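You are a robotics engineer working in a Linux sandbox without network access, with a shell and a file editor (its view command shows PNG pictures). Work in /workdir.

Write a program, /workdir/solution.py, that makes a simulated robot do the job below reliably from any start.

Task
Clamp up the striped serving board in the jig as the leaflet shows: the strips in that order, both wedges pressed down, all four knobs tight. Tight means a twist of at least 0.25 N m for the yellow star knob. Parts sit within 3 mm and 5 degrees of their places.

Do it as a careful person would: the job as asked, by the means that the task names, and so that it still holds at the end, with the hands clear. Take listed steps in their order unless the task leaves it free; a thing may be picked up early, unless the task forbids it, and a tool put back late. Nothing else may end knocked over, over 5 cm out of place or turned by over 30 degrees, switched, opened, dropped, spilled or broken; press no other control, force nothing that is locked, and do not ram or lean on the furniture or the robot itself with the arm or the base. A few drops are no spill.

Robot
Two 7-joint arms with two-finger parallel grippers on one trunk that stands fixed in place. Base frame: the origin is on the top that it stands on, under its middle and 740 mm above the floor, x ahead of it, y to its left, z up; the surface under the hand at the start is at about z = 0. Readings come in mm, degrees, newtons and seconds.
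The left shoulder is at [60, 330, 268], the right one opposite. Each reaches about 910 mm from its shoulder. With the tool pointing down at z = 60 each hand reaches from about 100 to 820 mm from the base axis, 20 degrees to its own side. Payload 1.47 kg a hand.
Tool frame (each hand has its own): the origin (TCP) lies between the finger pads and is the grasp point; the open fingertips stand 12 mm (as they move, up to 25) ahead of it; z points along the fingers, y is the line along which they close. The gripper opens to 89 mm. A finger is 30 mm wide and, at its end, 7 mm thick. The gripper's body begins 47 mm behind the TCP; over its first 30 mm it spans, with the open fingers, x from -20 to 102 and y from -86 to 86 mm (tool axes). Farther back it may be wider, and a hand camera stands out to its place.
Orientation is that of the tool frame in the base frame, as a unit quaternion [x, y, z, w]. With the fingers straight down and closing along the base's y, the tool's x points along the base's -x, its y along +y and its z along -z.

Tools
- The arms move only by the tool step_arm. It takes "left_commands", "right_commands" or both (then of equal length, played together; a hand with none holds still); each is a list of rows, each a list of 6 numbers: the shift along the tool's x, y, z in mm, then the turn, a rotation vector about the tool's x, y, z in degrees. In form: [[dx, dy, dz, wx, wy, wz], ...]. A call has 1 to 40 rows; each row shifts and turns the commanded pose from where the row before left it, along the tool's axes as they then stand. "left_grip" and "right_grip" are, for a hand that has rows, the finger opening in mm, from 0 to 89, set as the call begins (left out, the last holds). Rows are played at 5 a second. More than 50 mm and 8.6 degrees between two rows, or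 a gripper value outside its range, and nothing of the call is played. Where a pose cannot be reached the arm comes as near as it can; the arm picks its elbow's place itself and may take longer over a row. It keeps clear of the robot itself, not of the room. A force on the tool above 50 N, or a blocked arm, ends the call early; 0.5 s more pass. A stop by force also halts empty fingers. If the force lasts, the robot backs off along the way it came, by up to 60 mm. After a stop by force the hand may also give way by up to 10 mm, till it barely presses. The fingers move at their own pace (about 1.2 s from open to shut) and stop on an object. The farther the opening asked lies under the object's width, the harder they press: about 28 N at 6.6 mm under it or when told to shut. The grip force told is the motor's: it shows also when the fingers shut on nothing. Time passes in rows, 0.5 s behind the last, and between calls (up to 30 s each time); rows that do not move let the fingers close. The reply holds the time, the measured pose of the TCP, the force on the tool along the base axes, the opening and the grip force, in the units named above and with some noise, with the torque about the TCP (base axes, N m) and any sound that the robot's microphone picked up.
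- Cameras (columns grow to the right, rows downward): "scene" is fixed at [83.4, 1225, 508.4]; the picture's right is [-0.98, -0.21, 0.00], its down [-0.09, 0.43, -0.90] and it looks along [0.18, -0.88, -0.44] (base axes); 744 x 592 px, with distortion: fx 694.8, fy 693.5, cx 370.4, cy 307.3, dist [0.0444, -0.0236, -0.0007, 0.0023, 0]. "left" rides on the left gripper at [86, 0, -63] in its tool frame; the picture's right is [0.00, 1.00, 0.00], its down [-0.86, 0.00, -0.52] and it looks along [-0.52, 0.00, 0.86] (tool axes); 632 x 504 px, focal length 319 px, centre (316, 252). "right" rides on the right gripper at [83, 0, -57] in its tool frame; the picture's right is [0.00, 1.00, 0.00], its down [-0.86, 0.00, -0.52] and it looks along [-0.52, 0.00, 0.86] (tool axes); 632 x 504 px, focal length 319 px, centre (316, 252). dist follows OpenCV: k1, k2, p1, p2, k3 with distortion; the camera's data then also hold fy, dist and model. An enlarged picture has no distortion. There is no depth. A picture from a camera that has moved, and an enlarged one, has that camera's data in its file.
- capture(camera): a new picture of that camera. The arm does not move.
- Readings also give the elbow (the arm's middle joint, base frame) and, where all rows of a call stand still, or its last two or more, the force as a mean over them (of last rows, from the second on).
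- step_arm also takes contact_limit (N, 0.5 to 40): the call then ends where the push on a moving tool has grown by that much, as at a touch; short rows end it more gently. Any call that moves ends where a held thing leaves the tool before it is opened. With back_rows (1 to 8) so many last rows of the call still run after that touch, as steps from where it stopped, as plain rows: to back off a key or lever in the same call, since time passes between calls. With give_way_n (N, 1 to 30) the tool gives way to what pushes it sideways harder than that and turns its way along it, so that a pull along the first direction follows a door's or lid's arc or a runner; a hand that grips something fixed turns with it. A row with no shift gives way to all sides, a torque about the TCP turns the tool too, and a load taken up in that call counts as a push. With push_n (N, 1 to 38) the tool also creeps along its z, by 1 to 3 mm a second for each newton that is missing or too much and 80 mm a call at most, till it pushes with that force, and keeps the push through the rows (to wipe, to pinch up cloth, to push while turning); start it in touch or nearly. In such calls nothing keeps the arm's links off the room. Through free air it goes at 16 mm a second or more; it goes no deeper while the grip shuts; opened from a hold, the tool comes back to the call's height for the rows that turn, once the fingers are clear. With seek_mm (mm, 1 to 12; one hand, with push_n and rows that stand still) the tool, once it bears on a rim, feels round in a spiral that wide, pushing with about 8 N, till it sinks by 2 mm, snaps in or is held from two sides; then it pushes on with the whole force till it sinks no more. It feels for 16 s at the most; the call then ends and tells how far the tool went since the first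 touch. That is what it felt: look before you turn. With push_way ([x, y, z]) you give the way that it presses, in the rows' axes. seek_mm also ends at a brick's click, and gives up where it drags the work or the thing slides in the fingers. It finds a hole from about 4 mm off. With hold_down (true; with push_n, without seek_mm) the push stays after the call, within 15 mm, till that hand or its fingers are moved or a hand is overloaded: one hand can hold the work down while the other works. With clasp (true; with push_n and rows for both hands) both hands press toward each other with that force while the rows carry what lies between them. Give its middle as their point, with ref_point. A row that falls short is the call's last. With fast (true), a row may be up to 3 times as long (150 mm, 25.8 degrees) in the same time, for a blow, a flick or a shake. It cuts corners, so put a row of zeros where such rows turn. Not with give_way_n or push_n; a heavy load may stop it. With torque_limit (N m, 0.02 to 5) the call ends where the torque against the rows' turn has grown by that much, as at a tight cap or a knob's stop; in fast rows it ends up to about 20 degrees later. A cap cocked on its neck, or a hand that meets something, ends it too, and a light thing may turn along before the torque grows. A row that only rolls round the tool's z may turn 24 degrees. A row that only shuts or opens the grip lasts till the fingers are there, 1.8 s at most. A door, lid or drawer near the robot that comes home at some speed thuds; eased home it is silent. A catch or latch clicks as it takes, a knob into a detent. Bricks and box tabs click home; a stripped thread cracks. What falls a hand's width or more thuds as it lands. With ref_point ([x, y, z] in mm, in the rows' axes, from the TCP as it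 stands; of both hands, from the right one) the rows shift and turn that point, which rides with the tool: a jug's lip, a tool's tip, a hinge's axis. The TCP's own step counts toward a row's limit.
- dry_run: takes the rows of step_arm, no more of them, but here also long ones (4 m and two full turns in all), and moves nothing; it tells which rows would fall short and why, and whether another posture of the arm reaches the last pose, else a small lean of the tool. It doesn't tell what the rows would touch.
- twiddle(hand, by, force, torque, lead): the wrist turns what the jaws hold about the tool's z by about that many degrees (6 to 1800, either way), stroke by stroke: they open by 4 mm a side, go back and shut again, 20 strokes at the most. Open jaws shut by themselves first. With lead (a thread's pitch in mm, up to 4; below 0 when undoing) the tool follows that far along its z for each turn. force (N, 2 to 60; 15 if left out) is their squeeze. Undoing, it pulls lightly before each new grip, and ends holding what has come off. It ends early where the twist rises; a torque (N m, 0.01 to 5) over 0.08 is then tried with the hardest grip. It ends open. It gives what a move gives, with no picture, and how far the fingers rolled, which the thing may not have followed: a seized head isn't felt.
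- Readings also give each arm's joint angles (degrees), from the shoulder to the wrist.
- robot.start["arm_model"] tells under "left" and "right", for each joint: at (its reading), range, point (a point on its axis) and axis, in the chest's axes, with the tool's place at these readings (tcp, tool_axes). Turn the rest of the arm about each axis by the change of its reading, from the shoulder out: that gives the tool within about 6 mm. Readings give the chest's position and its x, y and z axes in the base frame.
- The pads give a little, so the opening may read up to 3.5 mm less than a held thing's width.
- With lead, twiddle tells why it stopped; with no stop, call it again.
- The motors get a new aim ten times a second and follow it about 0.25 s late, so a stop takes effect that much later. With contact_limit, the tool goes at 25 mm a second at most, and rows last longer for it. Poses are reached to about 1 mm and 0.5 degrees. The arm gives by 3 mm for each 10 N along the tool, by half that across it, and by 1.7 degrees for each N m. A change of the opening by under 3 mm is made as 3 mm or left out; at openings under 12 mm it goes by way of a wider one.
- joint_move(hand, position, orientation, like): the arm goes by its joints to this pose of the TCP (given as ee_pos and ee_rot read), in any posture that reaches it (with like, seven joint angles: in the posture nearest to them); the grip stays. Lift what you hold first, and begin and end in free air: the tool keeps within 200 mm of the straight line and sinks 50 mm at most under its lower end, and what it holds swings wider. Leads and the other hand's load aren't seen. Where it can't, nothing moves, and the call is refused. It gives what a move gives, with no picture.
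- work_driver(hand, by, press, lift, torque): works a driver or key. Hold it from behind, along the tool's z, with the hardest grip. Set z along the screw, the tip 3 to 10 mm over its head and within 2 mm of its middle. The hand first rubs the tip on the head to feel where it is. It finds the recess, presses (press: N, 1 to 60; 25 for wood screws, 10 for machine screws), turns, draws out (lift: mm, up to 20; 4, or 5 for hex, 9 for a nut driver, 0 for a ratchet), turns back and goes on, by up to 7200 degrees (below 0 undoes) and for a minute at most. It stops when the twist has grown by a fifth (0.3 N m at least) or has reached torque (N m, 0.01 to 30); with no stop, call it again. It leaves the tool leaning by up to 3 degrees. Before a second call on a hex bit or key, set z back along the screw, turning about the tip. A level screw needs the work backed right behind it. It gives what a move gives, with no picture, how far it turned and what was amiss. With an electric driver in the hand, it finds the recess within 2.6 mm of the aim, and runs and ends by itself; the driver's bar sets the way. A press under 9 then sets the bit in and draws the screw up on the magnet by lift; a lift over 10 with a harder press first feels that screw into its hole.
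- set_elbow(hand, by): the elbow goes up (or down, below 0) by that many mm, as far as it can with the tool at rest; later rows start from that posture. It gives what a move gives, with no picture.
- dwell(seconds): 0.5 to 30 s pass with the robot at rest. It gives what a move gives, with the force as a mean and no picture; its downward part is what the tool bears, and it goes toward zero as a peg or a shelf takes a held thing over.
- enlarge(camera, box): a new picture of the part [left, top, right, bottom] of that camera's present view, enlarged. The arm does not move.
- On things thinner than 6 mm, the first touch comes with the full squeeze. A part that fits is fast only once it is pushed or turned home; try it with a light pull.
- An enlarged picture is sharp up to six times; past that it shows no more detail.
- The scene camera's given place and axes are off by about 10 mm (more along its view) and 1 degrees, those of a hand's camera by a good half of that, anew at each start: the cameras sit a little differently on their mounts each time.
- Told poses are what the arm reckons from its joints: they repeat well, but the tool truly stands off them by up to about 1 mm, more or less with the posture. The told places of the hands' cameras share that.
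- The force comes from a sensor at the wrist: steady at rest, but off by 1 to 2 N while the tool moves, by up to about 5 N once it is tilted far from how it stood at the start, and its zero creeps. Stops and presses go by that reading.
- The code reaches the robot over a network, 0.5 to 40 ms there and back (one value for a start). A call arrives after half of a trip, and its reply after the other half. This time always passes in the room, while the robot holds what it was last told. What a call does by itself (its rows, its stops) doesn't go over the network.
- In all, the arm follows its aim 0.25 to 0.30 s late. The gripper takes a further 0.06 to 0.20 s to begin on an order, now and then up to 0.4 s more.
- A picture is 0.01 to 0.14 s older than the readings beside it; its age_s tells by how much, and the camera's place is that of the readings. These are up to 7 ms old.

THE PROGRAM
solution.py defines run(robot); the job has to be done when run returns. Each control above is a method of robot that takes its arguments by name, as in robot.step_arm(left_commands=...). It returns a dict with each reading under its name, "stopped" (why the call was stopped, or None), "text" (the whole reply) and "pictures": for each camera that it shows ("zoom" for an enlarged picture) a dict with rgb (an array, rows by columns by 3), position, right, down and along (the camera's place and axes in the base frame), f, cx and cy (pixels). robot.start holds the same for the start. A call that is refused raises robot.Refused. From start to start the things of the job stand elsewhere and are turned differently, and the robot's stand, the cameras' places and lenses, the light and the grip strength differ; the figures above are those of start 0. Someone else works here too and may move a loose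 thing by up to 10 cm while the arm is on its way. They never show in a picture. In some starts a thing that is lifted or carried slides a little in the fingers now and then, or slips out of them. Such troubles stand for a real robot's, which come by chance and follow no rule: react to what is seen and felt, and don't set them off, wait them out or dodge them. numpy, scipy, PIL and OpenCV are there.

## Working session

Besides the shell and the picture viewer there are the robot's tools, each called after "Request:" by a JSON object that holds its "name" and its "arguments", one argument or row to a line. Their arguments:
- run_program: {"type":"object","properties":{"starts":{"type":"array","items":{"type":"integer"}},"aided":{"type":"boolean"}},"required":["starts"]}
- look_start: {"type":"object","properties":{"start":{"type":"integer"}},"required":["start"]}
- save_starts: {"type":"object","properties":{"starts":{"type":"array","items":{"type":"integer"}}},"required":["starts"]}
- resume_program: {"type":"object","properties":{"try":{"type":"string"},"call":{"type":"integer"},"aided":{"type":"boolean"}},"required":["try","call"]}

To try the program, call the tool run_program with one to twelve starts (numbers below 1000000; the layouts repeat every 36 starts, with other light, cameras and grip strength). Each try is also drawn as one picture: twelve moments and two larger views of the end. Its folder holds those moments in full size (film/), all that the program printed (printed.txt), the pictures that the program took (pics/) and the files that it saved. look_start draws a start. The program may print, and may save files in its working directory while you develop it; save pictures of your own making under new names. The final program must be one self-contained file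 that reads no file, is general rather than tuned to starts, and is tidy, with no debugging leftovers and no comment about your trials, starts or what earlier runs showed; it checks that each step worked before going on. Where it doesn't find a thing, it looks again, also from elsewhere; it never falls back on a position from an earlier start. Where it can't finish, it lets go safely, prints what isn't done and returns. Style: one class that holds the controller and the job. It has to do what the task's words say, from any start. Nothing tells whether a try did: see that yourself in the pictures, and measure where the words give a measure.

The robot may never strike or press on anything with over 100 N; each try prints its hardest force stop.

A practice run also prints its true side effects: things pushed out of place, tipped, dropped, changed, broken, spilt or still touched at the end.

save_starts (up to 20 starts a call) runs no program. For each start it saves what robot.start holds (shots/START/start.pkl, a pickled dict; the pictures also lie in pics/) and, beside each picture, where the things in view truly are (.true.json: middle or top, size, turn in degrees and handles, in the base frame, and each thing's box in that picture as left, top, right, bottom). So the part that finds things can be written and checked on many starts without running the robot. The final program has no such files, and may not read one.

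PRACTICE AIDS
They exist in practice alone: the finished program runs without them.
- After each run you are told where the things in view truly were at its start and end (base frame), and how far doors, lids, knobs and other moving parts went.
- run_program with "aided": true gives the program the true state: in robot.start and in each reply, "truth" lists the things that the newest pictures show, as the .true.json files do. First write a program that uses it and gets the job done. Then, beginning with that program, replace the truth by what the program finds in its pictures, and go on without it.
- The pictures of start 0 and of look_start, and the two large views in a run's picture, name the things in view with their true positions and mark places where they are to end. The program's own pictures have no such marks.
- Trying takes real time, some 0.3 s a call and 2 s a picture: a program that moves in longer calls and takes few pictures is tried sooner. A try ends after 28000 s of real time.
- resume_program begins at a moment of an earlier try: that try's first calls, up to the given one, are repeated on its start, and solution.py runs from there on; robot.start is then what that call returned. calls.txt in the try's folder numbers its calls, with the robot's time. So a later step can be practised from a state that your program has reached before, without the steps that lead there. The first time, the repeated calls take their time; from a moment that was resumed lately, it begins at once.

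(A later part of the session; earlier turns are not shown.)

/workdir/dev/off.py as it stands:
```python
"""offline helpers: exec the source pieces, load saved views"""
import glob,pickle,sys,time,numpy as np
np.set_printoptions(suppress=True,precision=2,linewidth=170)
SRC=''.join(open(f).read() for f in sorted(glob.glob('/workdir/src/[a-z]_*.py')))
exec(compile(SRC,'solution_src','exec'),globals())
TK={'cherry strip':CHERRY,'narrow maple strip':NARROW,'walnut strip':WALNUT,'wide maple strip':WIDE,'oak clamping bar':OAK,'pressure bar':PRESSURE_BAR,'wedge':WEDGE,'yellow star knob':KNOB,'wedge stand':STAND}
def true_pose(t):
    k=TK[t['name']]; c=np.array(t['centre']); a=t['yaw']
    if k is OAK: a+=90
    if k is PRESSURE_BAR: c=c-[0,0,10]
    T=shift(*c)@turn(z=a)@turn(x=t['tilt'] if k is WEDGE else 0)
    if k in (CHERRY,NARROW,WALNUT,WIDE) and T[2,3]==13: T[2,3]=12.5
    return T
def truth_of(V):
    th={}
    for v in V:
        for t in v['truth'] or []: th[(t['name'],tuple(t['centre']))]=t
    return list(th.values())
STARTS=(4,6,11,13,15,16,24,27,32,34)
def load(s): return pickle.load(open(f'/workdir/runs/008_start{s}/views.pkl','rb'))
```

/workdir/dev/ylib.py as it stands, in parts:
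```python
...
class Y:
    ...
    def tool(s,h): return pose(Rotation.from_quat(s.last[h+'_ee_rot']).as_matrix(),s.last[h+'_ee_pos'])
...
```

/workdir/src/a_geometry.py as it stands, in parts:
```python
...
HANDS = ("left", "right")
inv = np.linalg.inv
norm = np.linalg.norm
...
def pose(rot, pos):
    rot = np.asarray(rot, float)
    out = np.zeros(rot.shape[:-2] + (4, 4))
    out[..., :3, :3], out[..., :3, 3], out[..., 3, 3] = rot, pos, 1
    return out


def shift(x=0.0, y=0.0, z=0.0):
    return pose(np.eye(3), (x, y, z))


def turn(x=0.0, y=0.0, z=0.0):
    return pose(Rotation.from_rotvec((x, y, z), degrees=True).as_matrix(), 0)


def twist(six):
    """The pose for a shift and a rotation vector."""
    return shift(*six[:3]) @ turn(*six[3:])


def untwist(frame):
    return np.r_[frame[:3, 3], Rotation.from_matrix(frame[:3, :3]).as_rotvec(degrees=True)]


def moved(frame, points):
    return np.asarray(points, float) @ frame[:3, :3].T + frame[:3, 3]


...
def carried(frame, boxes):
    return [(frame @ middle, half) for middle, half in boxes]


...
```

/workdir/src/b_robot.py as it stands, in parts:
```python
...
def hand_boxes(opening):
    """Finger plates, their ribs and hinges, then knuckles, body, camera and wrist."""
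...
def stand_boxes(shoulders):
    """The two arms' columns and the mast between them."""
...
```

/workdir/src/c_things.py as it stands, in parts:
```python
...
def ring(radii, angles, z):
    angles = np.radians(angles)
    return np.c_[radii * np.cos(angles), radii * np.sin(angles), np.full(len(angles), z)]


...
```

View /tmp/a.jpg

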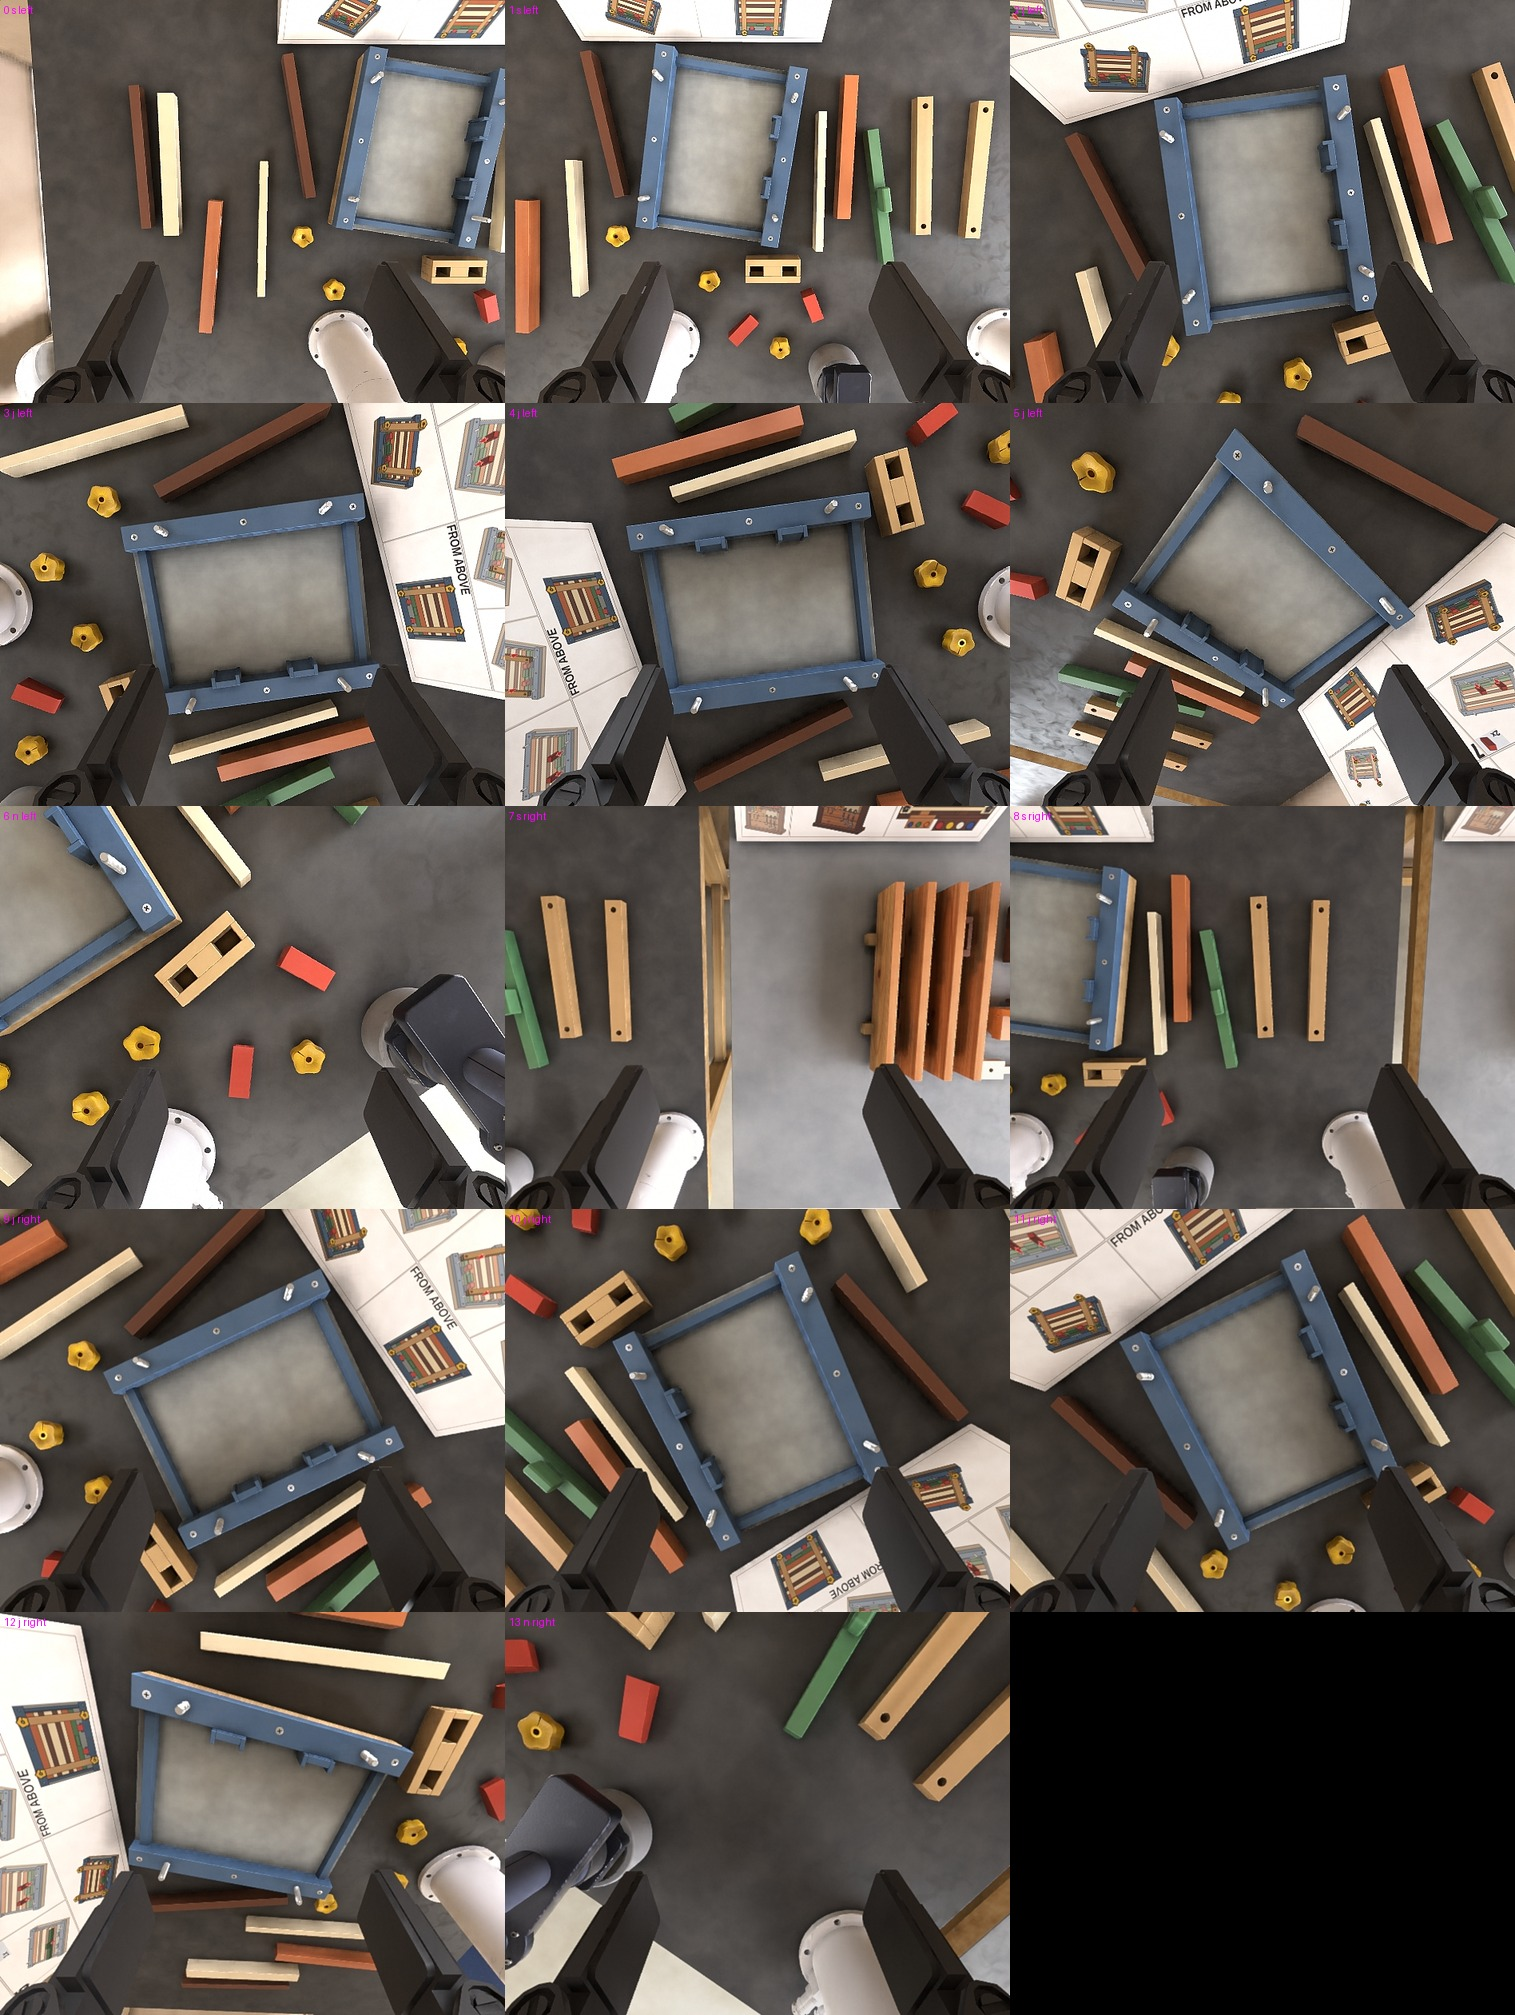

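```bash
cd /workdir; python3 - <<'E'
import pickle,numpy as np
exec(open('/workdir/dev/off.py').read())
M0=pose(np.array([[0,1,0],[-.856,0,-.517],[-.517,0,.856]]).T,(86,0,-63))
ks=set()
for s in range(36):
    S=pickle.load(open(f'shots/{s}/start.pkl','rb'))
    for h in HANDS:
        p=S['pictures'][h]; ks.add((tuple(p.keys()),p['f'],p['cx'],p['cy'],p['rgb'].shape))
        T=pose(Rotation.from_quat(S[h+'_ee_rot']).as_matrix(),S[h+'_ee_pos'])
        C=pose(np.array([p['right'],p['down'],p['along']]).T,p['position'])
        if s<8: print(s,h,untwist(inv(T)@C@inv(M0)))
print(ks)
V=load(4)
for v in V:
    p=v['pic'];C=pose(np.array([p['right'],p['down'],p['along']]).T,p['position'])
    print(v['hand'],untwist(inv(v['tool'])@C@inv(M0)))
E
```

```text
0 left [-1.01  1.04 -0.3  -0.   -0.    0.04]
0 right [-3.21 -0.78  5.69  0.01 -0.01  0.05]
1 left [-0.97 -1.07 -0.38  0.02  0.02  0.14]
1 right [ 0.5  -0.13  0.1   0.06  0.    0.04]
2 left [-1.85 -0.96 -0.65 -0.02  0.04  0.09]
2 right [ 0.73 -0.22  0.25 -0.01  0.03  0.02]
3 left [-0.55  1.41 -0.52  0.13 -0.07  0.02]
3 right [ 0.17 -0.41 -0.23  0.06  0.01  0.08]
4 left [ 0.93 -1.19 -0.26  0.04  0.03  0.03]
4 right [0.27 0.49 0.19 0.07 0.06 0.03]
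5 left [ 1.63 -0.31 -0.38 -0.1  -0.02  0.03]
5 right [-0.31  0.65 -0.15 -0.14 -0.1  -0.06]
6 left [-0.38  1.37 -0.3   0.07  0.04  0.03]
6 right [ 0.09 -0.69 -0.01  0.02 -0.01 -0.02]
7 left [-0.93  0.97  0.09 -0.12  0.06 -0.01]
7 right [ 0.44 -0.56 -0.01 -0.08  0.13  0.04]
{(('position', 'right', 'down', 'along', 'f', 'cx', 'cy', 'age_s', 'rgb'), 319.2, 316.0, 252.0, (504, 632, 3))}
left [-0.48  1.51 -0.66 -0.06  0.    0.03]
left [-0.5   1.46 -0.94 -0.1  -0.04 -0.08]
left [-0.29  1.62 -0.56 -0.09  0.   -0.08]
left [-1.26 -0.6  -1.08  0.02 -0.1   0.05]
left [1.68 0.6  0.41 0.02 0.03 0.04]
left [-0.23 -1.42 -0.71  0.15 -0.05  0.05]
left [ 0.65  1.42 -0.28 -0.09  0.04 -0.01]
right [ 0.02 -0.29 -0.01 -0.1  -0.13 -0.01]
right [ 0.02 -0.36  0.02 -0.11  0.01  0.02]
right [ 0.1  -0.48  0.54 -0.07  0.01  0.01]
right [0.27 0.24 0.58 0.11 0.03 0.06]
right [-0.12 -0.25  0.02 -0.06 -0.04 -0.03]
right [-0.24 -0.    0.11 -0.14  0.03 -0.03]
right [ 0.17 -0.32  0.46  0.04 -0.08  0.06]
```

```bash
cd /workdir; cat > src/d_views.py <<'E'


# ---------------------------------------------------------------- pictures

def make_view(picture, tool, mount, opening):
    """A hand camera's picture with its place, and its colours freed from the colour cast."""
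    rgb = picture["rgb"].astype(np.float32)
    logs = np.log(cv2.GaussianBlur(rgb, (0, 0), 0.7) + 8)
    level, tint = logs[..., 1], logs[..., ::2] - logs[..., 1:2]
    grey = (abs(tint - (0.06, -0.08)).max(2) < 0.2) & (level > 3.5) & (level < 5.2)
    tint = tint - (np.median(tint[grey], axis=0) if grey.any() else 0)
    return Record(rgb=rgb, level=level, tint=tint.astype(np.float32), tool=tool, opening=opening,
                  camera=tool @ mount, focal=picture["f"],
                  centre=np.array([picture["cx"], picture["cy"]]) - 0.5)


def project(view, points):
    local = moved(inv(view.camera), points)
    return local[..., :2] / np.maximum(local[..., 2:], 1) * view.focal + view.centre


def onto(view, pixels, z):
    """Where the pixels' rays meet the level z."""
    flat = (np.asarray(pixels, float) - view.centre) / view.focal
    rays = flat @ view.camera[:3, :2].T + view.camera[:3, 2]
    eye = view.camera[:3, 3]
    return eye + rays * (z - eye[2]) / np.minimum(rays[..., 2:], -0.01)


def sample(image, pixels, outside=0.0):
    return cv2.remap(image, np.asarray(pixels, np.float32), None, cv2.INTER_LINEAR,
                     borderValue=(outside,) * 3)


def within(view, pixels, margin=2):
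    return ((pixels > margin) & (pixels < np.array(view.level.shape[::-1]) - 1 - margin)).all(-1)


def grid(xs, ys, z):
    return np.stack(np.broadcast_arrays(xs[None, :], ys[:, None], z), -1)


def box_planes(boxes):
    normals = np.array([np.vstack([frame[:3, :3].T, -frame[:3, :3].T]) for frame, _ in boxes])
    middles = np.array([frame[:3, 3] for frame, _ in boxes])
    halves = np.array([np.tile(half, 2) for _, half in boxes])
    return np.dstack([normals, -np.einsum("bkj,bj->bk", normals, middles) - halves])


def hidden(eye, points, planes):
    """Which points have one of the convex solids between them and the eye."""
    start = planes[..., :3] @ eye + planes[..., 3]
    end = np.einsum("skj,nj->nsk", planes[..., :3], points) + planes[..., 3]
    share = start / np.where(abs(start - end) < 1e-9, 1e-9, start - end)
    enter = np.where(end < start, share, 0).max(2)
    leave = np.where(end >= start, share, 1).min(2)
    return (np.maximum(enter, 0) < np.minimum(leave, 1)).any(1)


def own_hand(view):
    """The fingers and knuckles, a little enlarged, that stand in a hand camera's view."""
    return [(frame, half + 2) for frame, half in carried(view.tool, hand_boxes(view.opening)[:7])]


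# ---------------------------------------------------------------- seeing the jig

def blueness(view):
    return view.tint[..., 1] - view.tint[..., 0]


def outline_jig(views, middle, reach, cell):
    """The jig's frame, to about a cell, from where its blue fences and rails lie."""
    xs, ys = (np.arange(m - r, m + r, cell) for m, r in zip(middle, reach))
    votes = seen = 0
    for view in views:
        pixels = project(view, grid(xs, ys, 46.0))
        votes = votes + sample((blueness(view) > 0.3).astype(np.float32), pixels)
        seen = seen + within(view, pixels)
    blue = (votes / np.maximum(seen, 1)).astype(np.float32)
    steps = np.arange(-200, 201, cell)
    best, frame = 0.45, None
    for yaw in np.arange(0, 180, cell / 2):
        x, y, _ = abs(moved(turn(z=-yaw), grid(steps, steps, 0.0))).transpose(2, 0, 1)
        shape = (x < 150) & (y < 123) & ((y > FENCE) | (x > 127) & (x < 140))
        match = cv2.matchTemplate(blue, shape.astype(np.float32), cv2.TM_CCOEFF_NORMED)
        _, score, _, (column, row) = cv2.minMaxLoc(match)
        if score > best:
            best, frame = score, shift(xs[column] + 200, ys[row] + 200) @ turn(z=yaw)
    return frame


def guides_side(views, jig):
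    """Positive if the wedge guides show on the side where the frame has them."""
    spots = np.array([[(x + dx, side * -y, 56) for x in GUIDES for dx in (-15.5, 15.5)
                       for y in (82, 85, 88)] for side in (1, -1)])
    blue = sum(sample(np.clip(blueness(view), 0, 0.4), project(view, moved(jig, spots)))
               for view in views)
    return blue[0].mean() - blue[1].mean()


def find_screws(view, jig, slack, covers=()):
    """The numbers and pixels of those of the fences' screw heads that the view shows."""
    steps = np.arange(-slack - 9, slack + 9.1, 0.5)
    radius = norm(grid(steps, steps, 0.0), axis=2)
    core = radius[2 * slack:-2 * slack, 2 * slack:-2 * slack]
    head = (core > 4).astype(np.float32)
    planes = box_planes(own_hand(view) + list(covers))
    numbers, pixels = [], []
    for number, screw in enumerate(SCREWS):
        rim = moved(jig, screw + ring(7.0, np.arange(0, 360, 60), 0.5))
        if (not within(view, project(view, rim)).all()
                or hidden(view.camera[:3, 3], rim, planes).any()):
            continue
        patch = sample(blueness(view), project(view, moved(jig, screw + grid(steps, steps, 0.0))))
        match = cv2.matchTemplate(patch, head, cv2.TM_CCOEFF_NORMED)
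        _, score, _, (column, row) = cv2.minMaxLoc(match)
        if score > 0.6 and 0 < min(column, row) and max(column, row) < len(match) - 1:
            weight = np.maximum(match - 0.85 * score, 0)
            weight *= norm(np.indices(match.shape).T - (column, row), axis=2).T < 6
            offset = (np.indices(match.shape)[::-1] * weight).sum((1, 2)) / weight.sum() / 2 - slack
            numbers.append(number)
            pixels.append(project(view, moved(jig, screw + np.r_[offset, 0])))
    return numbers, np.reshape(pixels, (-1, 2))


def fit_screws(views, jig, mount, slack, covers=()):
    """The jig's frame, the camera's mount (if one is given) and how many screws agree."""
    found = [find_screws(view, jig, slack, covers) for view in views]

    def misses(change):
        frame = jig @ shift(*change[:2]) @ turn(z=change[2])
        out = []
        for view, (numbers, pixels) in zip(views, found):
            if mount is not None:
                view.camera = view.tool @ mount @ twist(change[3:])
            out.append((project(view, moved(frame, SCREWS[numbers])) - pixels).ravel())
        return np.concatenate(out + [change / (30, 30, 10, 20, 20, 20, 2, 2, 2)])

    change = least_squares(misses, np.zeros(9), loss="soft_l1", f_scale=0.4).x
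    change = least_squares(misses, change, loss="cauchy", f_scale=0.6).x
    agreed = (norm(misses(change)[:-9].reshape(-1, 2), axis=1) < 1.5).sum()
    return (jig @ shift(*change[:2]) @ turn(z=change[2]),
            None if mount is None else mount @ twist(change[3:]), agreed)
E
cat > dev/t_jig.py <<'E'
exec(open('/workdir/dev/off.py').read())
def told(v):
    p=v['pic']; return inv(v['tool'])@pose(np.array([p['right'],p['down'],p['along']]).T,p['position'])
M0=pose(np.array([[0,1,0],[-.856,0,-.517],[-.517,0,.856]]).T,(86,0,-63))
out={}
for s in STARTS:
    V=load(s); tj=[t for t in truth_of(V) if t['name']=='clamping jig'][0]; J=shift(*tj['centre'][:2])@turn(z=tj['yaw'])
    mounts={h:told([v for v in V if v['hand']==h][0]) for h in HANDS}
    mk=lambda v: make_view(v['pic'],v['tool'],mounts[v['hand']],v['opening'])
    t0=time.time()
    sv=[mk(v) for v in V if v['tag']=='s']
    jig=outline_jig(sv,(400,0),(400,640),5); t1=time.time()
    print(s,'coarse',untwist(inv(J)@jig)[[0,1,5]],round(t1-t0,1))
    for h in HANDS:
        jv=[mk(v) for v in V if v['tag']=='j' and v['hand']==h]
        if not jv: continue
        j=jig; m=mounts[h]
        for slack in (16,8,4):
            j,m,n=fit_screws(jv,j,m,slack); print(n,end=' ')
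        g=guides_side(jv,j)
        if g<0: j=j@turn(z=180)
        r=np.concatenate([(project(v,moved(j,SCREWS[f[0]]))-f[1]).ravel() for v in jv for f in [find_screws(v,j,4)]])
        print('  ',h,len(jv),'side %.2f'%g,untwist(inv(J)@j)[[0,1,5]],untwist(inv(M0)@m),'rms %.2f n %d'%(np.sqrt((r**2).mean()),len(r)/2))
        mounts[h]=m; out[s,h]=m; out[s,h,'jig']=j
pickle.dump(out,open('/workdir/dev/mounts.pkl','wb'))
E
python3 dev/t_jig.py
```

```text
4 coarse [ -4.83  -7.85 179.  ] 0.2solution_src:416: RuntimeWarning: invalid value encountered in divide
Traceback (most recent call last):
  File "/workdir/dev/t_jig.py", line 19, in <module>
    j,m,n=fit_screws(jv,j,m,slack); print(n,end=' ')
          ~~~~~~~~~~^^^^^^^^^^^^^^
  File "solution_src", line 435, in fit_screws
ValueError: Residuals are not finite in the initial point.
```

```bash
cd /workdir; python3 - <<'E'
p='src/d_views.py'; s=open(p).read()
old=s[s.index("            weight = np.maximum(match - 0.85"):s.index("            numbers.append(number)")]
new='''            offsets = grid(steps[18:-18], steps[18:-18], 0.0)
            near = norm(offsets - offsets[row, column], axis=2) < 3
            offset = np.average(offsets[near], 0, np.maximum(match[near] - 0.8 * score, 0))
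'''
s=s.replace(old,new).replace("screw + np.r_[offset, 0]","screw + offset")
open(p,'w').write(s)
E
python3 dev/t_jig.py
```

```text
4 coarse [ -4.83  -7.85 179.  ] 0.2
19 19 19    left 4 side -0.74 [-0.21 -0.07  0.48] [-8.15 -0.65 -2.98  0.48  0.63 -0.46] rms 0.11 n 19
22 21 21    right 4 side -0.39 [-0.11 -0.36 -0.03] [-1.63  0.44  1.76 -0.21  0.14  0.52] rms 0.23 n 21
6 coarse [-400.   -52.    92.5] 0.2
0 0 0    left 4 side 0.02 [-400.   -52.    92.5] [-1.4  -0.9  -1.   -0.    0.03 -0.03] rms nan n 0
0 0 0    right 4 side -0.01 [-400.   -52.   -87.5] [ 0.5  -0.32  0.17 -0.12 -0.05 -0.02] rms nan n 0
11 coarse [-245.89 -414.64  173.5 ] 0.2
0 0 0    left 4 side 0.00 [-245.89 -414.64  173.5 ] [-2.32 -0.27 -0.42 -0.06  0.04  0.04] rms nan n 0
1 1 1    right 4 side 0.00 [-251.63 -410.08  174.69] [ 3.78  1.02 -0.12 -0.1   0.16 -0.2 ] rms 0.00 n 1
13 coarse [-105.79 -465.51 -173.5 ] 0.2
0 0 0    left 4 side 0.00 [-105.79 -465.51 -173.5 ] [ 0.78  1.26 -0.17 -0.12  0.02  0.14] rms nan n 0
1 1 1    right 4 side 0.02 [-109.8  -465.23 -172.7 ] [ 1.33 -3.48  0.46 -0.01  0.07  0.02] rms 0.00 n 1
15 coarse [-595. -162.   90.] 0.1
0 0 0    left 2 side 0.00 [-595. -162.   90.] [-1.   -1.34 -0.57 -0.01 -0.03  0.07] rms nan n 0
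0 0 0    right 4 side -0.05 [-595. -162.  -90.] [ 0.8  -0.11  0.09 -0.   -0.08 -0.04] rms nan n 0
16 coarse [ 10.   3. 180.] 0.2
15 23 23    left 4 side -0.45 [-0.31 -0.19 -0.25] [-8.11  0.17  4.06 -0.49 -0.11  0.22] rms 0.22 n 23
24 24 24    right 4 side -0.55 [-0.4   0.15 -0.17] [-6.73  1.03 -5.9   0.24  0.89  0.03] rms 0.31 n 24
24 coarse [409.73  15.53 -65.5 ] 0.2
0 0 0    left 4 side 0.00 [409.73  15.53 -65.5 ] [ 1.34 -1.11 -0.51 -0.03 -0.1  -0.06] rms nan n 0
0 0 0    right 4 side 0.01 [409.73  15.53 -65.5 ] [-0.38  0.38  0.04 -0.11 -0.08  0.02] rms nan n 0
27 coarse [8. 5. 0.] 0.1
12 21 21    left 4 side 1.30 [-1.24 -0.41 -0.31] [ 6.62 -2.99 -1.64 -0.11  0.28 -0.37] rms 0.20 n 21
12 12 12    right 2 side 0.51 [ 0.02 -0.13 -0.54] [ 5.92  0.58  0.76  0.21 -0.01  0.39] rms 0.22 n 12
32 coarse [-2.89 -6.05  1.  ] 0.1
21 23 23    left 4 side 1.21 [0.56 0.67 0.63] [ -5.     2.43 -15.67  -0.03   0.45  -0.22] rms 0.25 n 23
24 24 24    right 4 side 1.16 [-0.37 -0.56 -0.93] [ 4.08  7.24  5.22 -0.05 -0.68  1.04] rms 0.27 n 24
34 coarse [1.89 2.1  0.5 ] 0.1
19 19 19    left 4 side 0.63 [-0.25 -0.06 -0.51] [-1.13  1.78 -8.15  0.35 -0.1   0.52] rms 0.14 n 19
11 12 12    right 2 side 0.59 [ 0.22 -0.27 -0.43] [ 2.13 -3.1   0.53 -0.13 -0.39  0.41] rms 0.14 n 12/workdir/dev/t_jig.py:23: RuntimeWarning: Mean of empty slice.
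  print('  ',h,len(jv),'side %.2f'%g,untwist(inv(J)@j)[[0,1,5]],untwist(inv(M0)@m),'rms %.2f n %d'%(np.sqrt((r**2).mean()),len(r)/2))
numpy/_core/_methods.py:144: RuntimeWarning: invalid value encountered in scalar divide
  ret = ret.dtype.type(ret / rcount)
```

```bash
cd /workdir; python3 - <<'E'
p='src/d_views.py'; s=open(p).read()
s=s.replace('''        match = cv2.matchTemplate(blue, shape.astype(np.float32), cv2.TM_CCOEFF_NORMED)
        _, score, _, (column, row) = cv2.minMaxLoc(match)
        if score > best:''','''        weights = np.where(shape, 1 / shape.sum(), -1 / (~shape).sum()).astype(np.float32)
        _, score, _, (column, row) = cv2.minMaxLoc(cv2.matchTemplate(blue, weights, cv2.TM_CCORR))
        if score > best:''').replace("best, frame = 0.45, None","best, frame = 0.35, None")
open(p,'w').write(s)
E
python3 dev/t_jig.py
cat > /tmp/f.py <<'E'
exec(open('/workdir/dev/off.py').read())
C=pickle.load(open('/workdir/dev/mounts.pkl','rb'))
M0=pose(np.array([[0,1,0],[-.856,0,-.517],[-.517,0,.856]]).T,(86,0,-63))
for s in STARTS:
  V=load(s)
  for h in HANDS:
    m=C[s,h];j=C[s,h,'jig']
    vs=[make_view(v['pic'],v['tool'],m,v['opening']) for v in V if v['hand']==h]
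    F=[find_screws(v,j,6) for v in vs]
    def mis(x,free):
        o=[]
        for v,(n,p) in zip(vs,F):
            v.camera=v.tool@m@twist(x[3:9]); v.focal=319.2*(1+x[9]/100*free)
            uv=project(v,moved(j@shift(*x[:2])@turn(z=x[2]),SCREWS[n]))
            r=(uv-v.centre)/319.2; uv=v.centre+(uv-v.centre)*(1+free*x[10]/100*(r**2).sum(1,keepdims=True))
            o.append((uv-p).ravel())
        return np.concatenate(o+[x/100])
    for free in (0,1):
        r=least_squares(mis,np.zeros(11),args=(free,),loss='soft_l1',f_scale=.4)
        print(s,h,free,r.x,'rms %.2f'%np.sqrt((r.fun[:-11]**2).mean()),len(r.fun)//2-5)
E
python3 /tmp/f.py
```

```text
4 coarse [ -4.83  -7.85 179.  ] 0.2
19 19 19    left 4 side -0.74 [-0.21 -0.07  0.48] [-8.15 -0.65 -2.98  0.48  0.63 -0.46] rms 0.11 n 19
22 21 21    right 4 side -0.39 [-0.11 -0.36 -0.03] [-1.63  0.44  1.76 -0.21  0.14  0.52] rms 0.23 n 21
6 coarse [ 10.  -2. 180.] 0.2
20 24 24    left 4 side -0.52 [ 0.51 -0.39 -0.67] [-7.14 -1.   -8.72  0.01 -0.25  0.21] rms 0.37 n 24
20 21 21    right 4 side -0.42 [-0.24  0.27 -0.76] [ 1.42 -0.54 -6.7   0.23 -1.01  0.93] rms 0.21 n 21
11 coarse [   1.51   -3.28 -179.  ] 0.2
24 23 23    left 4 side -0.77 [ 0.46 -0.11 -0.36] [ 0.37 -4.29 -9.    0.06 -0.03 -0.08] rms 0.28 n 23
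23 22 22    right 4 side -1.15 [-0.27  0.24 -0.56] [0.97 2.57 2.85 0.09 0.14 0.91] rms 0.26 n 22
13 coarse [-7.49 -7.54 -1.  ] 0.2
23 24 24    left 4 side 0.58 [ 0.25 -0.15  0.55] [-1.97 -1.02 -3.38  0.02  0.61 -0.31] rms 0.22 n 24
12 22 22    right 4 side 1.02 [ 0.46  0.06 -0.13] [3.86 7.26 3.54 0.11 0.41 0.13] rms 0.22 n 22
15 coarse [ -5.  -2. 180.] 0.2
11 11 11    left 2 side -0.35 [-0.15 -0.51 -0.06] [ 3.53  5.19 -1.06  0.23  0.65 -0.05] rms 0.13 n 11
21 21 21    right 4 side -0.43 [-0.32 -0.2   0.28] [0.57 2.13 2.5  0.29 0.47 0.14] rms 0.37 n 21
16 coarse [ 10.   3. 180.] 0.2
15 23 23    left 4 side -0.45 [-0.31 -0.19 -0.25] [-8.11  0.17  4.06 -0.49 -0.11  0.22] rms 0.22 n 23
24 24 24    right 4 side -0.55 [-0.4   0.15 -0.17] [-6.73  1.03 -5.9   0.24  0.89  0.03] rms 0.31 n 24
24 coarse [-16.69   1.56  -0.5 ] 0.2
9 21 21    left 4 side 1.25 [ 0.5   0.37 -0.2 ] [ 3.44  3.26 -0.73  0.82  0.74  0.18] rms 0.25 n 21
16 24 24    right 4 side 1.18 [-1.23  2.5   1.02] [-2.52  0.33 -5.9  -0.29 -0.53 -1.44] rms 0.43 n 24
27 coarse [8. 5. 0.] 0.1
12 21 21    left 4 side 1.30 [-1.24 -0.41 -0.31] [ 6.62 -2.99 -1.64 -0.11  0.28 -0.37] rms 0.20 n 21
12 12 12    right 2 side 0.51 [ 0.02 -0.13 -0.54] [ 5.92  0.58  0.76  0.21 -0.01  0.39] rms 0.22 n 12
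32 coarse [-2.89 -6.05  1.  ] 0.2
21 23 23    left 4 side 1.21 [0.56 0.67 0.63] [ -5.     2.43 -15.67  -0.03   0.45  -0.22] rms 0.25 n 23
24 24 24    right 4 side 1.16 [-0.37 -0.56 -0.93] [ 4.08  7.24  5.22 -0.05 -0.68  1.04] rms 0.27 n 24
34 coarse [1.89 2.1  0.5 ] 0.2
19 19 19    left 4 side 0.63 [-0.25 -0.06 -0.51] [-1.13  1.78 -8.15  0.35 -0.1   0.52] rms 0.14 n 19
11 12 12    right 2 side 0.59 [ 0.22 -0.27 -0.43] [ 2.13 -3.1   0.53 -0.13 -0.39  0.41] rms 0.14 n 12
4 left 0 [-0.03  0.06 -0.32  0.47  0.09 -0.02  0.02 -0.07  0.31  0.    0.  ] rms 0.18 31
4 left 1 [-0.03  0.06 -0.32  0.25  0.32 -0.97  0.06 -0.04  0.32  0.25  0.14] rms 0.16 31
4 right 0 [ 0.01  0.    0.13 -0.09 -0.   -0.01 -0.    0.02 -0.13  0.    0.  ] rms 0.21 24
4 right 1 [ 0.01  0.05  0.15 -0.37  0.18  1.54  0.03  0.06 -0.14 -0.56  0.22] rms 0.20 24
6 left 0 [-0.01 -0.04  0.68 -1.35 -0.08 -0.03 -0.03  0.22 -0.67  0.    0.  ] rms 0.36 28
6 left 1 [ 0.05 -0.03  0.63 -0.44  0.16  2.93  0.02  0.08 -0.64 -0.88 -0.18] rms 0.35 28
6 right 0 [ 0.01  0.08  0.78 -0.69 -0.25  0.07 -0.06  0.11 -0.78  0.    0.  ] rms 0.23 32
6 right 1 [ 0.01  0.07  0.78 -0.68 -0.27  0.05 -0.06  0.1  -0.77 -0.02  0.07] rms 0.23 32
11 left 0 [ 0.04  0.03 -0.07 -0.52  0.01 -0.08  0.01  0.08  0.08  0.    0.  ] rms 0.30 33
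11 left 1 [ 0.04  0.03 -0.07 -0.14 -0.17  0.99 -0.02  0.02  0.07 -0.3  -0.11] rms 0.30 33
11 right 0 [-0.04 -0.01  0.03  0.41 -0.79 -0.01 -0.14 -0.06 -0.04  0.    0.  ] rms 0.29 31
11 right 1 [-0.05 -0.02  0.03  0.11 -0.81  0.29 -0.14 -0.01 -0.04 -0.02 -0.25] rms 0.29 31
13 left 0 [-0.01  0.   -0.12  0.39  0.21 -0.01  0.03 -0.06  0.12  0.    0.  ] rms 0.21 29
13 left 1 [-0.02  0.02 -0.13  0.31  0.28  0.58  0.05 -0.05  0.12 -0.23  0.16] rms 0.20 29
13 right 0 [ 0.01 -0.02  0.37 -1.37 -0.18 -0.07 -0.02  0.25 -0.33  0.    0.  ] rms 0.25 31
13 right 1 [ 0.02 -0.02  0.37 -1.3  -0.12 -0.42 -0.01  0.24 -0.33  0.09  0.09] rms 0.25 31
15 left 0 [-0.02 -0.01 -0.01 -0.57 -0.23 -0.05 -0.04  0.09  0.02  0.    0.  ] rms 0.14 15
15 left 1 [ 0.02 -0.   -0.04  0.11 -0.2   1.12 -0.03 -0.02  0.03 -0.31 -0.22] rms 0.12 15
15 right 0 [ 0.04  0.09 -0.25  0.65 -0.41  0.27 -0.07 -0.13  0.22  0.    0.  ] rms 0.32 35
15 right 1 [ 0.01  0.09 -0.25  0.86 -0.44  0.96 -0.07 -0.16  0.22 -0.31  0.24] rms 0.31 35
16 left 0 [ 0.07 -0.02  0.31 -0.    0.35  0.06  0.04  0.   -0.34  0.    0.  ] rms 0.23 33
16 left 1 [ 0.07 -0.02  0.3  -0.27  0.46 -0.33  0.06  0.05 -0.32  0.05  0.27] rms 0.23 33
16 right 0 [ 0.01 -0.04  0.1  -0.05 -0.11 -0.05 -0.01  0.02 -0.1   0.    0.  ] rms 0.30 32
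16 right 1 [ 0.02 -0.03  0.09 -0.4  -0.19 -0.74 -0.03  0.07 -0.09  0.36 -0.48] rms 0.29 32
24 left 0 [-0.01 -0.01 -0.08  0.51 -0.03  0.06 -0.   -0.09  0.06  0.    0.  ] rms 0.23 28
24 left 1 [-0.01 -0.01 -0.08  0.49 -0.02  0.14 -0.   -0.08  0.06 -0.03  0.03] rms 0.23 28
24 right 0 [ 0.11  0.   -0.94  1.23  1.81 -0.02  0.31 -0.21  0.92  0.    0.  ] rms 0.61 31
24 right 1 [ 0.23 -0.05 -0.84  0.32  1.62  5.6   0.3  -0.07  0.82 -1.89  0.66] rms 0.45 31
27 left 0 [-0.04  0.12  0.04  1.09  0.5  -0.13  0.09 -0.2  -0.12  0.    0.  ] rms 0.40 33
27 left 1 [-0.04  0.12  0.07  1.07  0.66 -1.38  0.11 -0.19 -0.15  0.47 -0.27] rms 0.35 33
27 right 0 [-0.01 -0.06  0.53 -1.72 -0.52  0.04 -0.07  0.29 -0.49  0.    0.  ] rms 0.24 16
27 right 1 [-0.02 -0.05  0.52 -1.14 -0.32 -0.56 -0.04  0.2  -0.49  0.13  0.24] rms 0.23 16
32 left 0 [-0.05 -0.02 -0.35  1.89  0.46  0.06  0.08 -0.3   0.32  0.    0.  ] rms 0.29 32
32 left 1 [-0.05 -0.02 -0.37  1.53  0.52  0.09  0.09 -0.24  0.33 -0.1   0.33] rms 0.28 32
32 right 0 [ 0.01 -0.1   1.23 -0.88 -0.34  0.08 -0.07  0.19 -1.23  0.    0.  ] rms 0.30 31
32 right 1 [ 0.03 -0.1   1.25 -0.77 -0.18  0.07 -0.03  0.17 -1.25 -0.2   0.72] rms 0.30 31
34 left 0 [ 0.06 -0.01  0.02 -0.67  0.83  0.13  0.15  0.11  0.01  0.    0.  ] rms 0.21 32
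34 left 1 [ 0.06 -0.    0.02 -0.81  0.98  0.2   0.17  0.13  0.02 -0.1   0.22] rms 0.20 32
34 right 0 [-0.01 -0.    0.03 -0.22 -0.1   0.02 -0.02  0.04 -0.02  0.    0.  ] rms 0.13 15
34 right 1 [-0.01 -0.03  0.03 -0.18  0.12  0.59  0.02  0.03 -0.03 -0.23  0.16] rms 0.13 15
```

```bash
cd /workdir; cat >> dev/off.py <<'E'
def calibrated(s):
    """views with mounts fitted on all of a start's pictures"""
    C=pickle.load(open('/workdir/dev/mounts.pkl','rb')); V=load(s); out=[]; jig=None
    for h in HANDS:
        vs=[make_view(v['pic'],v['tool'],C[s,h],v['opening']) for v in V if v['hand']==h]
        jig,m,n=fit_screws(vs,C[s,h,'jig'],C[s,h],6)
        for w,v in zip(vs,[v for v in V if v['hand']==h]): w.tag=v['tag']; w.hand=h
        out+=vs
    return out,jig,truth_of(V)
E
cat > /tmp/col.py <<'E'
exec(open('/workdir/dev/off.py').read())
D={}
for s in STARTS:
    vs,jig,th=calibrated(s)
    parts=[(TK[t['name']],true_pose(t)) for t in th if t['name'] in TK]
    for v in vs:
        eye=v.camera[:3,3]
        grey=(abs(v.tint).max(2)<.12)&(v.level>3.5)&(v.level<5.2); tl=np.median(v.level[grey])
        for i,(k,T) in enumerate(parts):
            if k is WEDGE and abs(T[2,3]-7)>1: continue
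            P=[];N=[]
            e=k.edges
            for a,b in ((2,3),(3,2)):
                ok=abs((e[:,2]*e[:,3]).sum(1))<.5
                P.append((e[:,0]-4*e[:,b])[ok]+.3*e[ok,a]); N.append(e[ok,a])
            P=moved(T,np.vstack(P)); N=np.vstack(N)@T[:3,:3].T
            d=eye-P; d/=norm(d,axis=1)[:,None]
            ok=((N*d).sum(1)>.45)&within(v,project(v,P))
            if not ok.any(): continue
            P=P[ok];N=N[ok]
            cov=own_hand(v)+carried(jig,JIG)+stand_boxes([(60,330,268),(60,-330,268)])+[b for j,(k2,T2) in enumerate(parts) if j!=i for b in carried(T2,k2.boxes)]
            ok=~hidden(eye,P,box_planes(cov)); 
            for top in (0,1):
                o=ok&((N[:,2]>.8)==top)
                if o.sum()<6: continue
                uv=project(v,P[o])[None]
                t=np.median(sample(v.tint,uv)[0],0); l=np.median(sample(v.level,uv))
                D.setdefault((k.colour,top),[]).append((s,*t,l,l-tl))
        for name,P in (('blue',[(x,y,50.5) for x in(-60,60,-40,40) for y in (-108,108)]),('floor',[(x,y,28) for x in(-60,60,0) for y in (-30,0,30)])):
            P=moved(jig,P); uv=project(v,P); o=within(v,uv)&~hidden(eye,P,box_planes(own_hand(v)))
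            if o.sum()>3: l=np.median(sample(v.level,uv[o][None])); D.setdefault((name,1),[]).append((s,*np.median(sample(v.tint,uv[o][None])[0],0),l,l-tl))
pickle.dump(D,open('/tmp/D.pkl','wb'))
for k in sorted(D):
    a=np.array(D[k]); q=np.percentile(a[:,1:],[1,10,50,90,99],axis=0)
    print(k,len(a),'R',q[:,0],'B',q[:,1],'L',q[:,2],'dL',q[:,3])
im=np.full((900,1500,3),255,np.uint8)
col=dict(cherry=(0,120,255),walnut=(20,30,90),maple=(0,200,200),oak=(200,0,200),green=(0,160,0),red=(0,0,255),yellow=(0,220,100),blue=(255,0,0),floor=(120,120,120))
for (c,top),a in D.items():
    for s,r,b,l,dl in a:
        cv2.circle(im,(int(300+r*350),int(250-b*350)),2,col[c],-1 if top else 1)
        cv2.circle(im,(int(1050+r*300),int(550-dl*250)),2,col[c],-1 if top else 1)
for x in np.arange(-.5,1.6,.5): cv2.line(im,(int(300+x*350),0),(int(300+x*350),900),(200,200,200)); cv2.line(im,(0,int(250+x*350)),(820,int(250+x*350)),(200,200,200))
cv2.imwrite('/tmp/a.png',im)
E
python3 /tmp/col.py
```

```text
('blue', 1) 107 R [-0.27 -0.25 -0.23 -0.22 -0.21] B [0.2  0.21 0.24 0.26 0.28] L [4.42 4.56 4.75 4.92 5.  ] dL [0.2  0.27 0.4  0.51 0.57]
('cherry', 0) 144 R [0.36 0.42 0.46 0.5  0.52] B [-0.45 -0.43 -0.37 -0.32 -0.24] L [3.52 3.85 4.08 4.29 4.63] dL [-0.69 -0.46 -0.3  -0.06  0.11]
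('cherry', 1) 178 R [0.23 0.3  0.43 0.48 0.5 ] B [-0.42 -0.38 -0.32 -0.13 -0.05] L [4.17 4.59 4.87 5.08 5.22] dL [0.13 0.32 0.48 0.68 0.85]
('floor', 1) 103 R [-0.07 -0.06 -0.05 -0.03 -0.02] B [-0.01 -0.    0.01  0.03  0.06] L [4.88 4.97 5.12 5.32 5.39] dL [0.59 0.68 0.77 0.91 0.96]
('green', 0) 57 R [-0.44 -0.38 -0.26 -0.17 -0.07] B [-0.38 -0.34 -0.31 -0.27 -0.26] L [3.52 3.75 4.16 4.55 5.15] dL [-0.6  -0.49 -0.21  0.1   0.68]
('green', 1) 67 R [-0.37 -0.35 -0.31 -0.24 -0.2 ] B [-0.32 -0.31 -0.24 -0.14 -0.07] L [4.55 4.84 4.97 5.16 5.27] dL [0.35 0.49 0.61 0.8  0.88]
('maple', 0) 180 R [-0.04  0.01  0.06  0.12  0.19] B [-0.27 -0.2  -0.15 -0.08 -0.03] L [3.93 4.27 4.75 5.14 5.47] dL [-0.28 -0.08  0.4   0.81  1.07]
('maple', 1) 250 R [-0.12 -0.08 -0.    0.06  0.08] B [-0.19 -0.16 -0.12 -0.04  0.01] L [4.71 5.24 5.41 5.57 5.57] dL [0.67 0.93 1.05 1.17 1.25]
('oak', 0) 92 R [0.06 0.13 0.18 0.25 0.28] B [-0.43 -0.39 -0.33 -0.28 -0.2 ] L [3.76 3.97 4.27 4.6  5.05] dL [-0.5  -0.33 -0.09  0.19  0.6 ]
('oak', 1) 108 R [-0.06  0.07  0.15  0.18  0.2 ] B [-0.33 -0.31 -0.23 -0.12 -0.02] L [4.88 5.06 5.19 5.38 5.51] dL [0.62 0.68 0.81 0.98 1.17]
('red', 0) 99 R [0.52 0.68 0.79 0.87 0.9 ] B [-0.25 -0.23 -0.17 -0.09 -0.04] L [3.34 3.44 3.7  4.06 4.21] dL [-1.07 -0.88 -0.67 -0.34 -0.15]
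('red', 1) 140 R [0.56 0.66 0.76 0.84 0.87] B [-0.21 -0.18 -0.14 -0.1  -0.03] L [4.18 4.34 4.52 4.69 4.88] dL [-0.21 -0.03  0.11  0.28  0.49]
('walnut', 0) 102 R [0.24 0.29 0.34 0.38 0.42] B [-0.3  -0.26 -0.2  -0.12 -0.08] L [3.18 3.31 3.67 4.05 4.18] dL [-1.15 -0.94 -0.71 -0.32 -0.15]
('walnut', 1) 138 R [0.2  0.26 0.35 0.38 0.4 ] B [-0.24 -0.22 -0.18 -0.09 -0.04] L [3.78 4.16 4.38 4.67 4.85] dL [-0.26 -0.14  0.01  0.27  0.48]
('yellow', 0) 275 R [0.01 0.12 0.18 0.24 0.27] B [-1.22 -1.1  -0.9  -0.69 -0.51] L [4.29 4.73 5.06 5.27 5.42] dL [0.02 0.46 0.69 0.84 0.99]
('yellow', 1) 257 R [-0.03  0.07  0.17  0.22  0.24] B [-1.11 -1.02 -0.88 -0.63 -0.39] L [4.67 4.89 5.15 5.36 5.48] dL [0.48 0.61 0.77 0.9  1.03]
```

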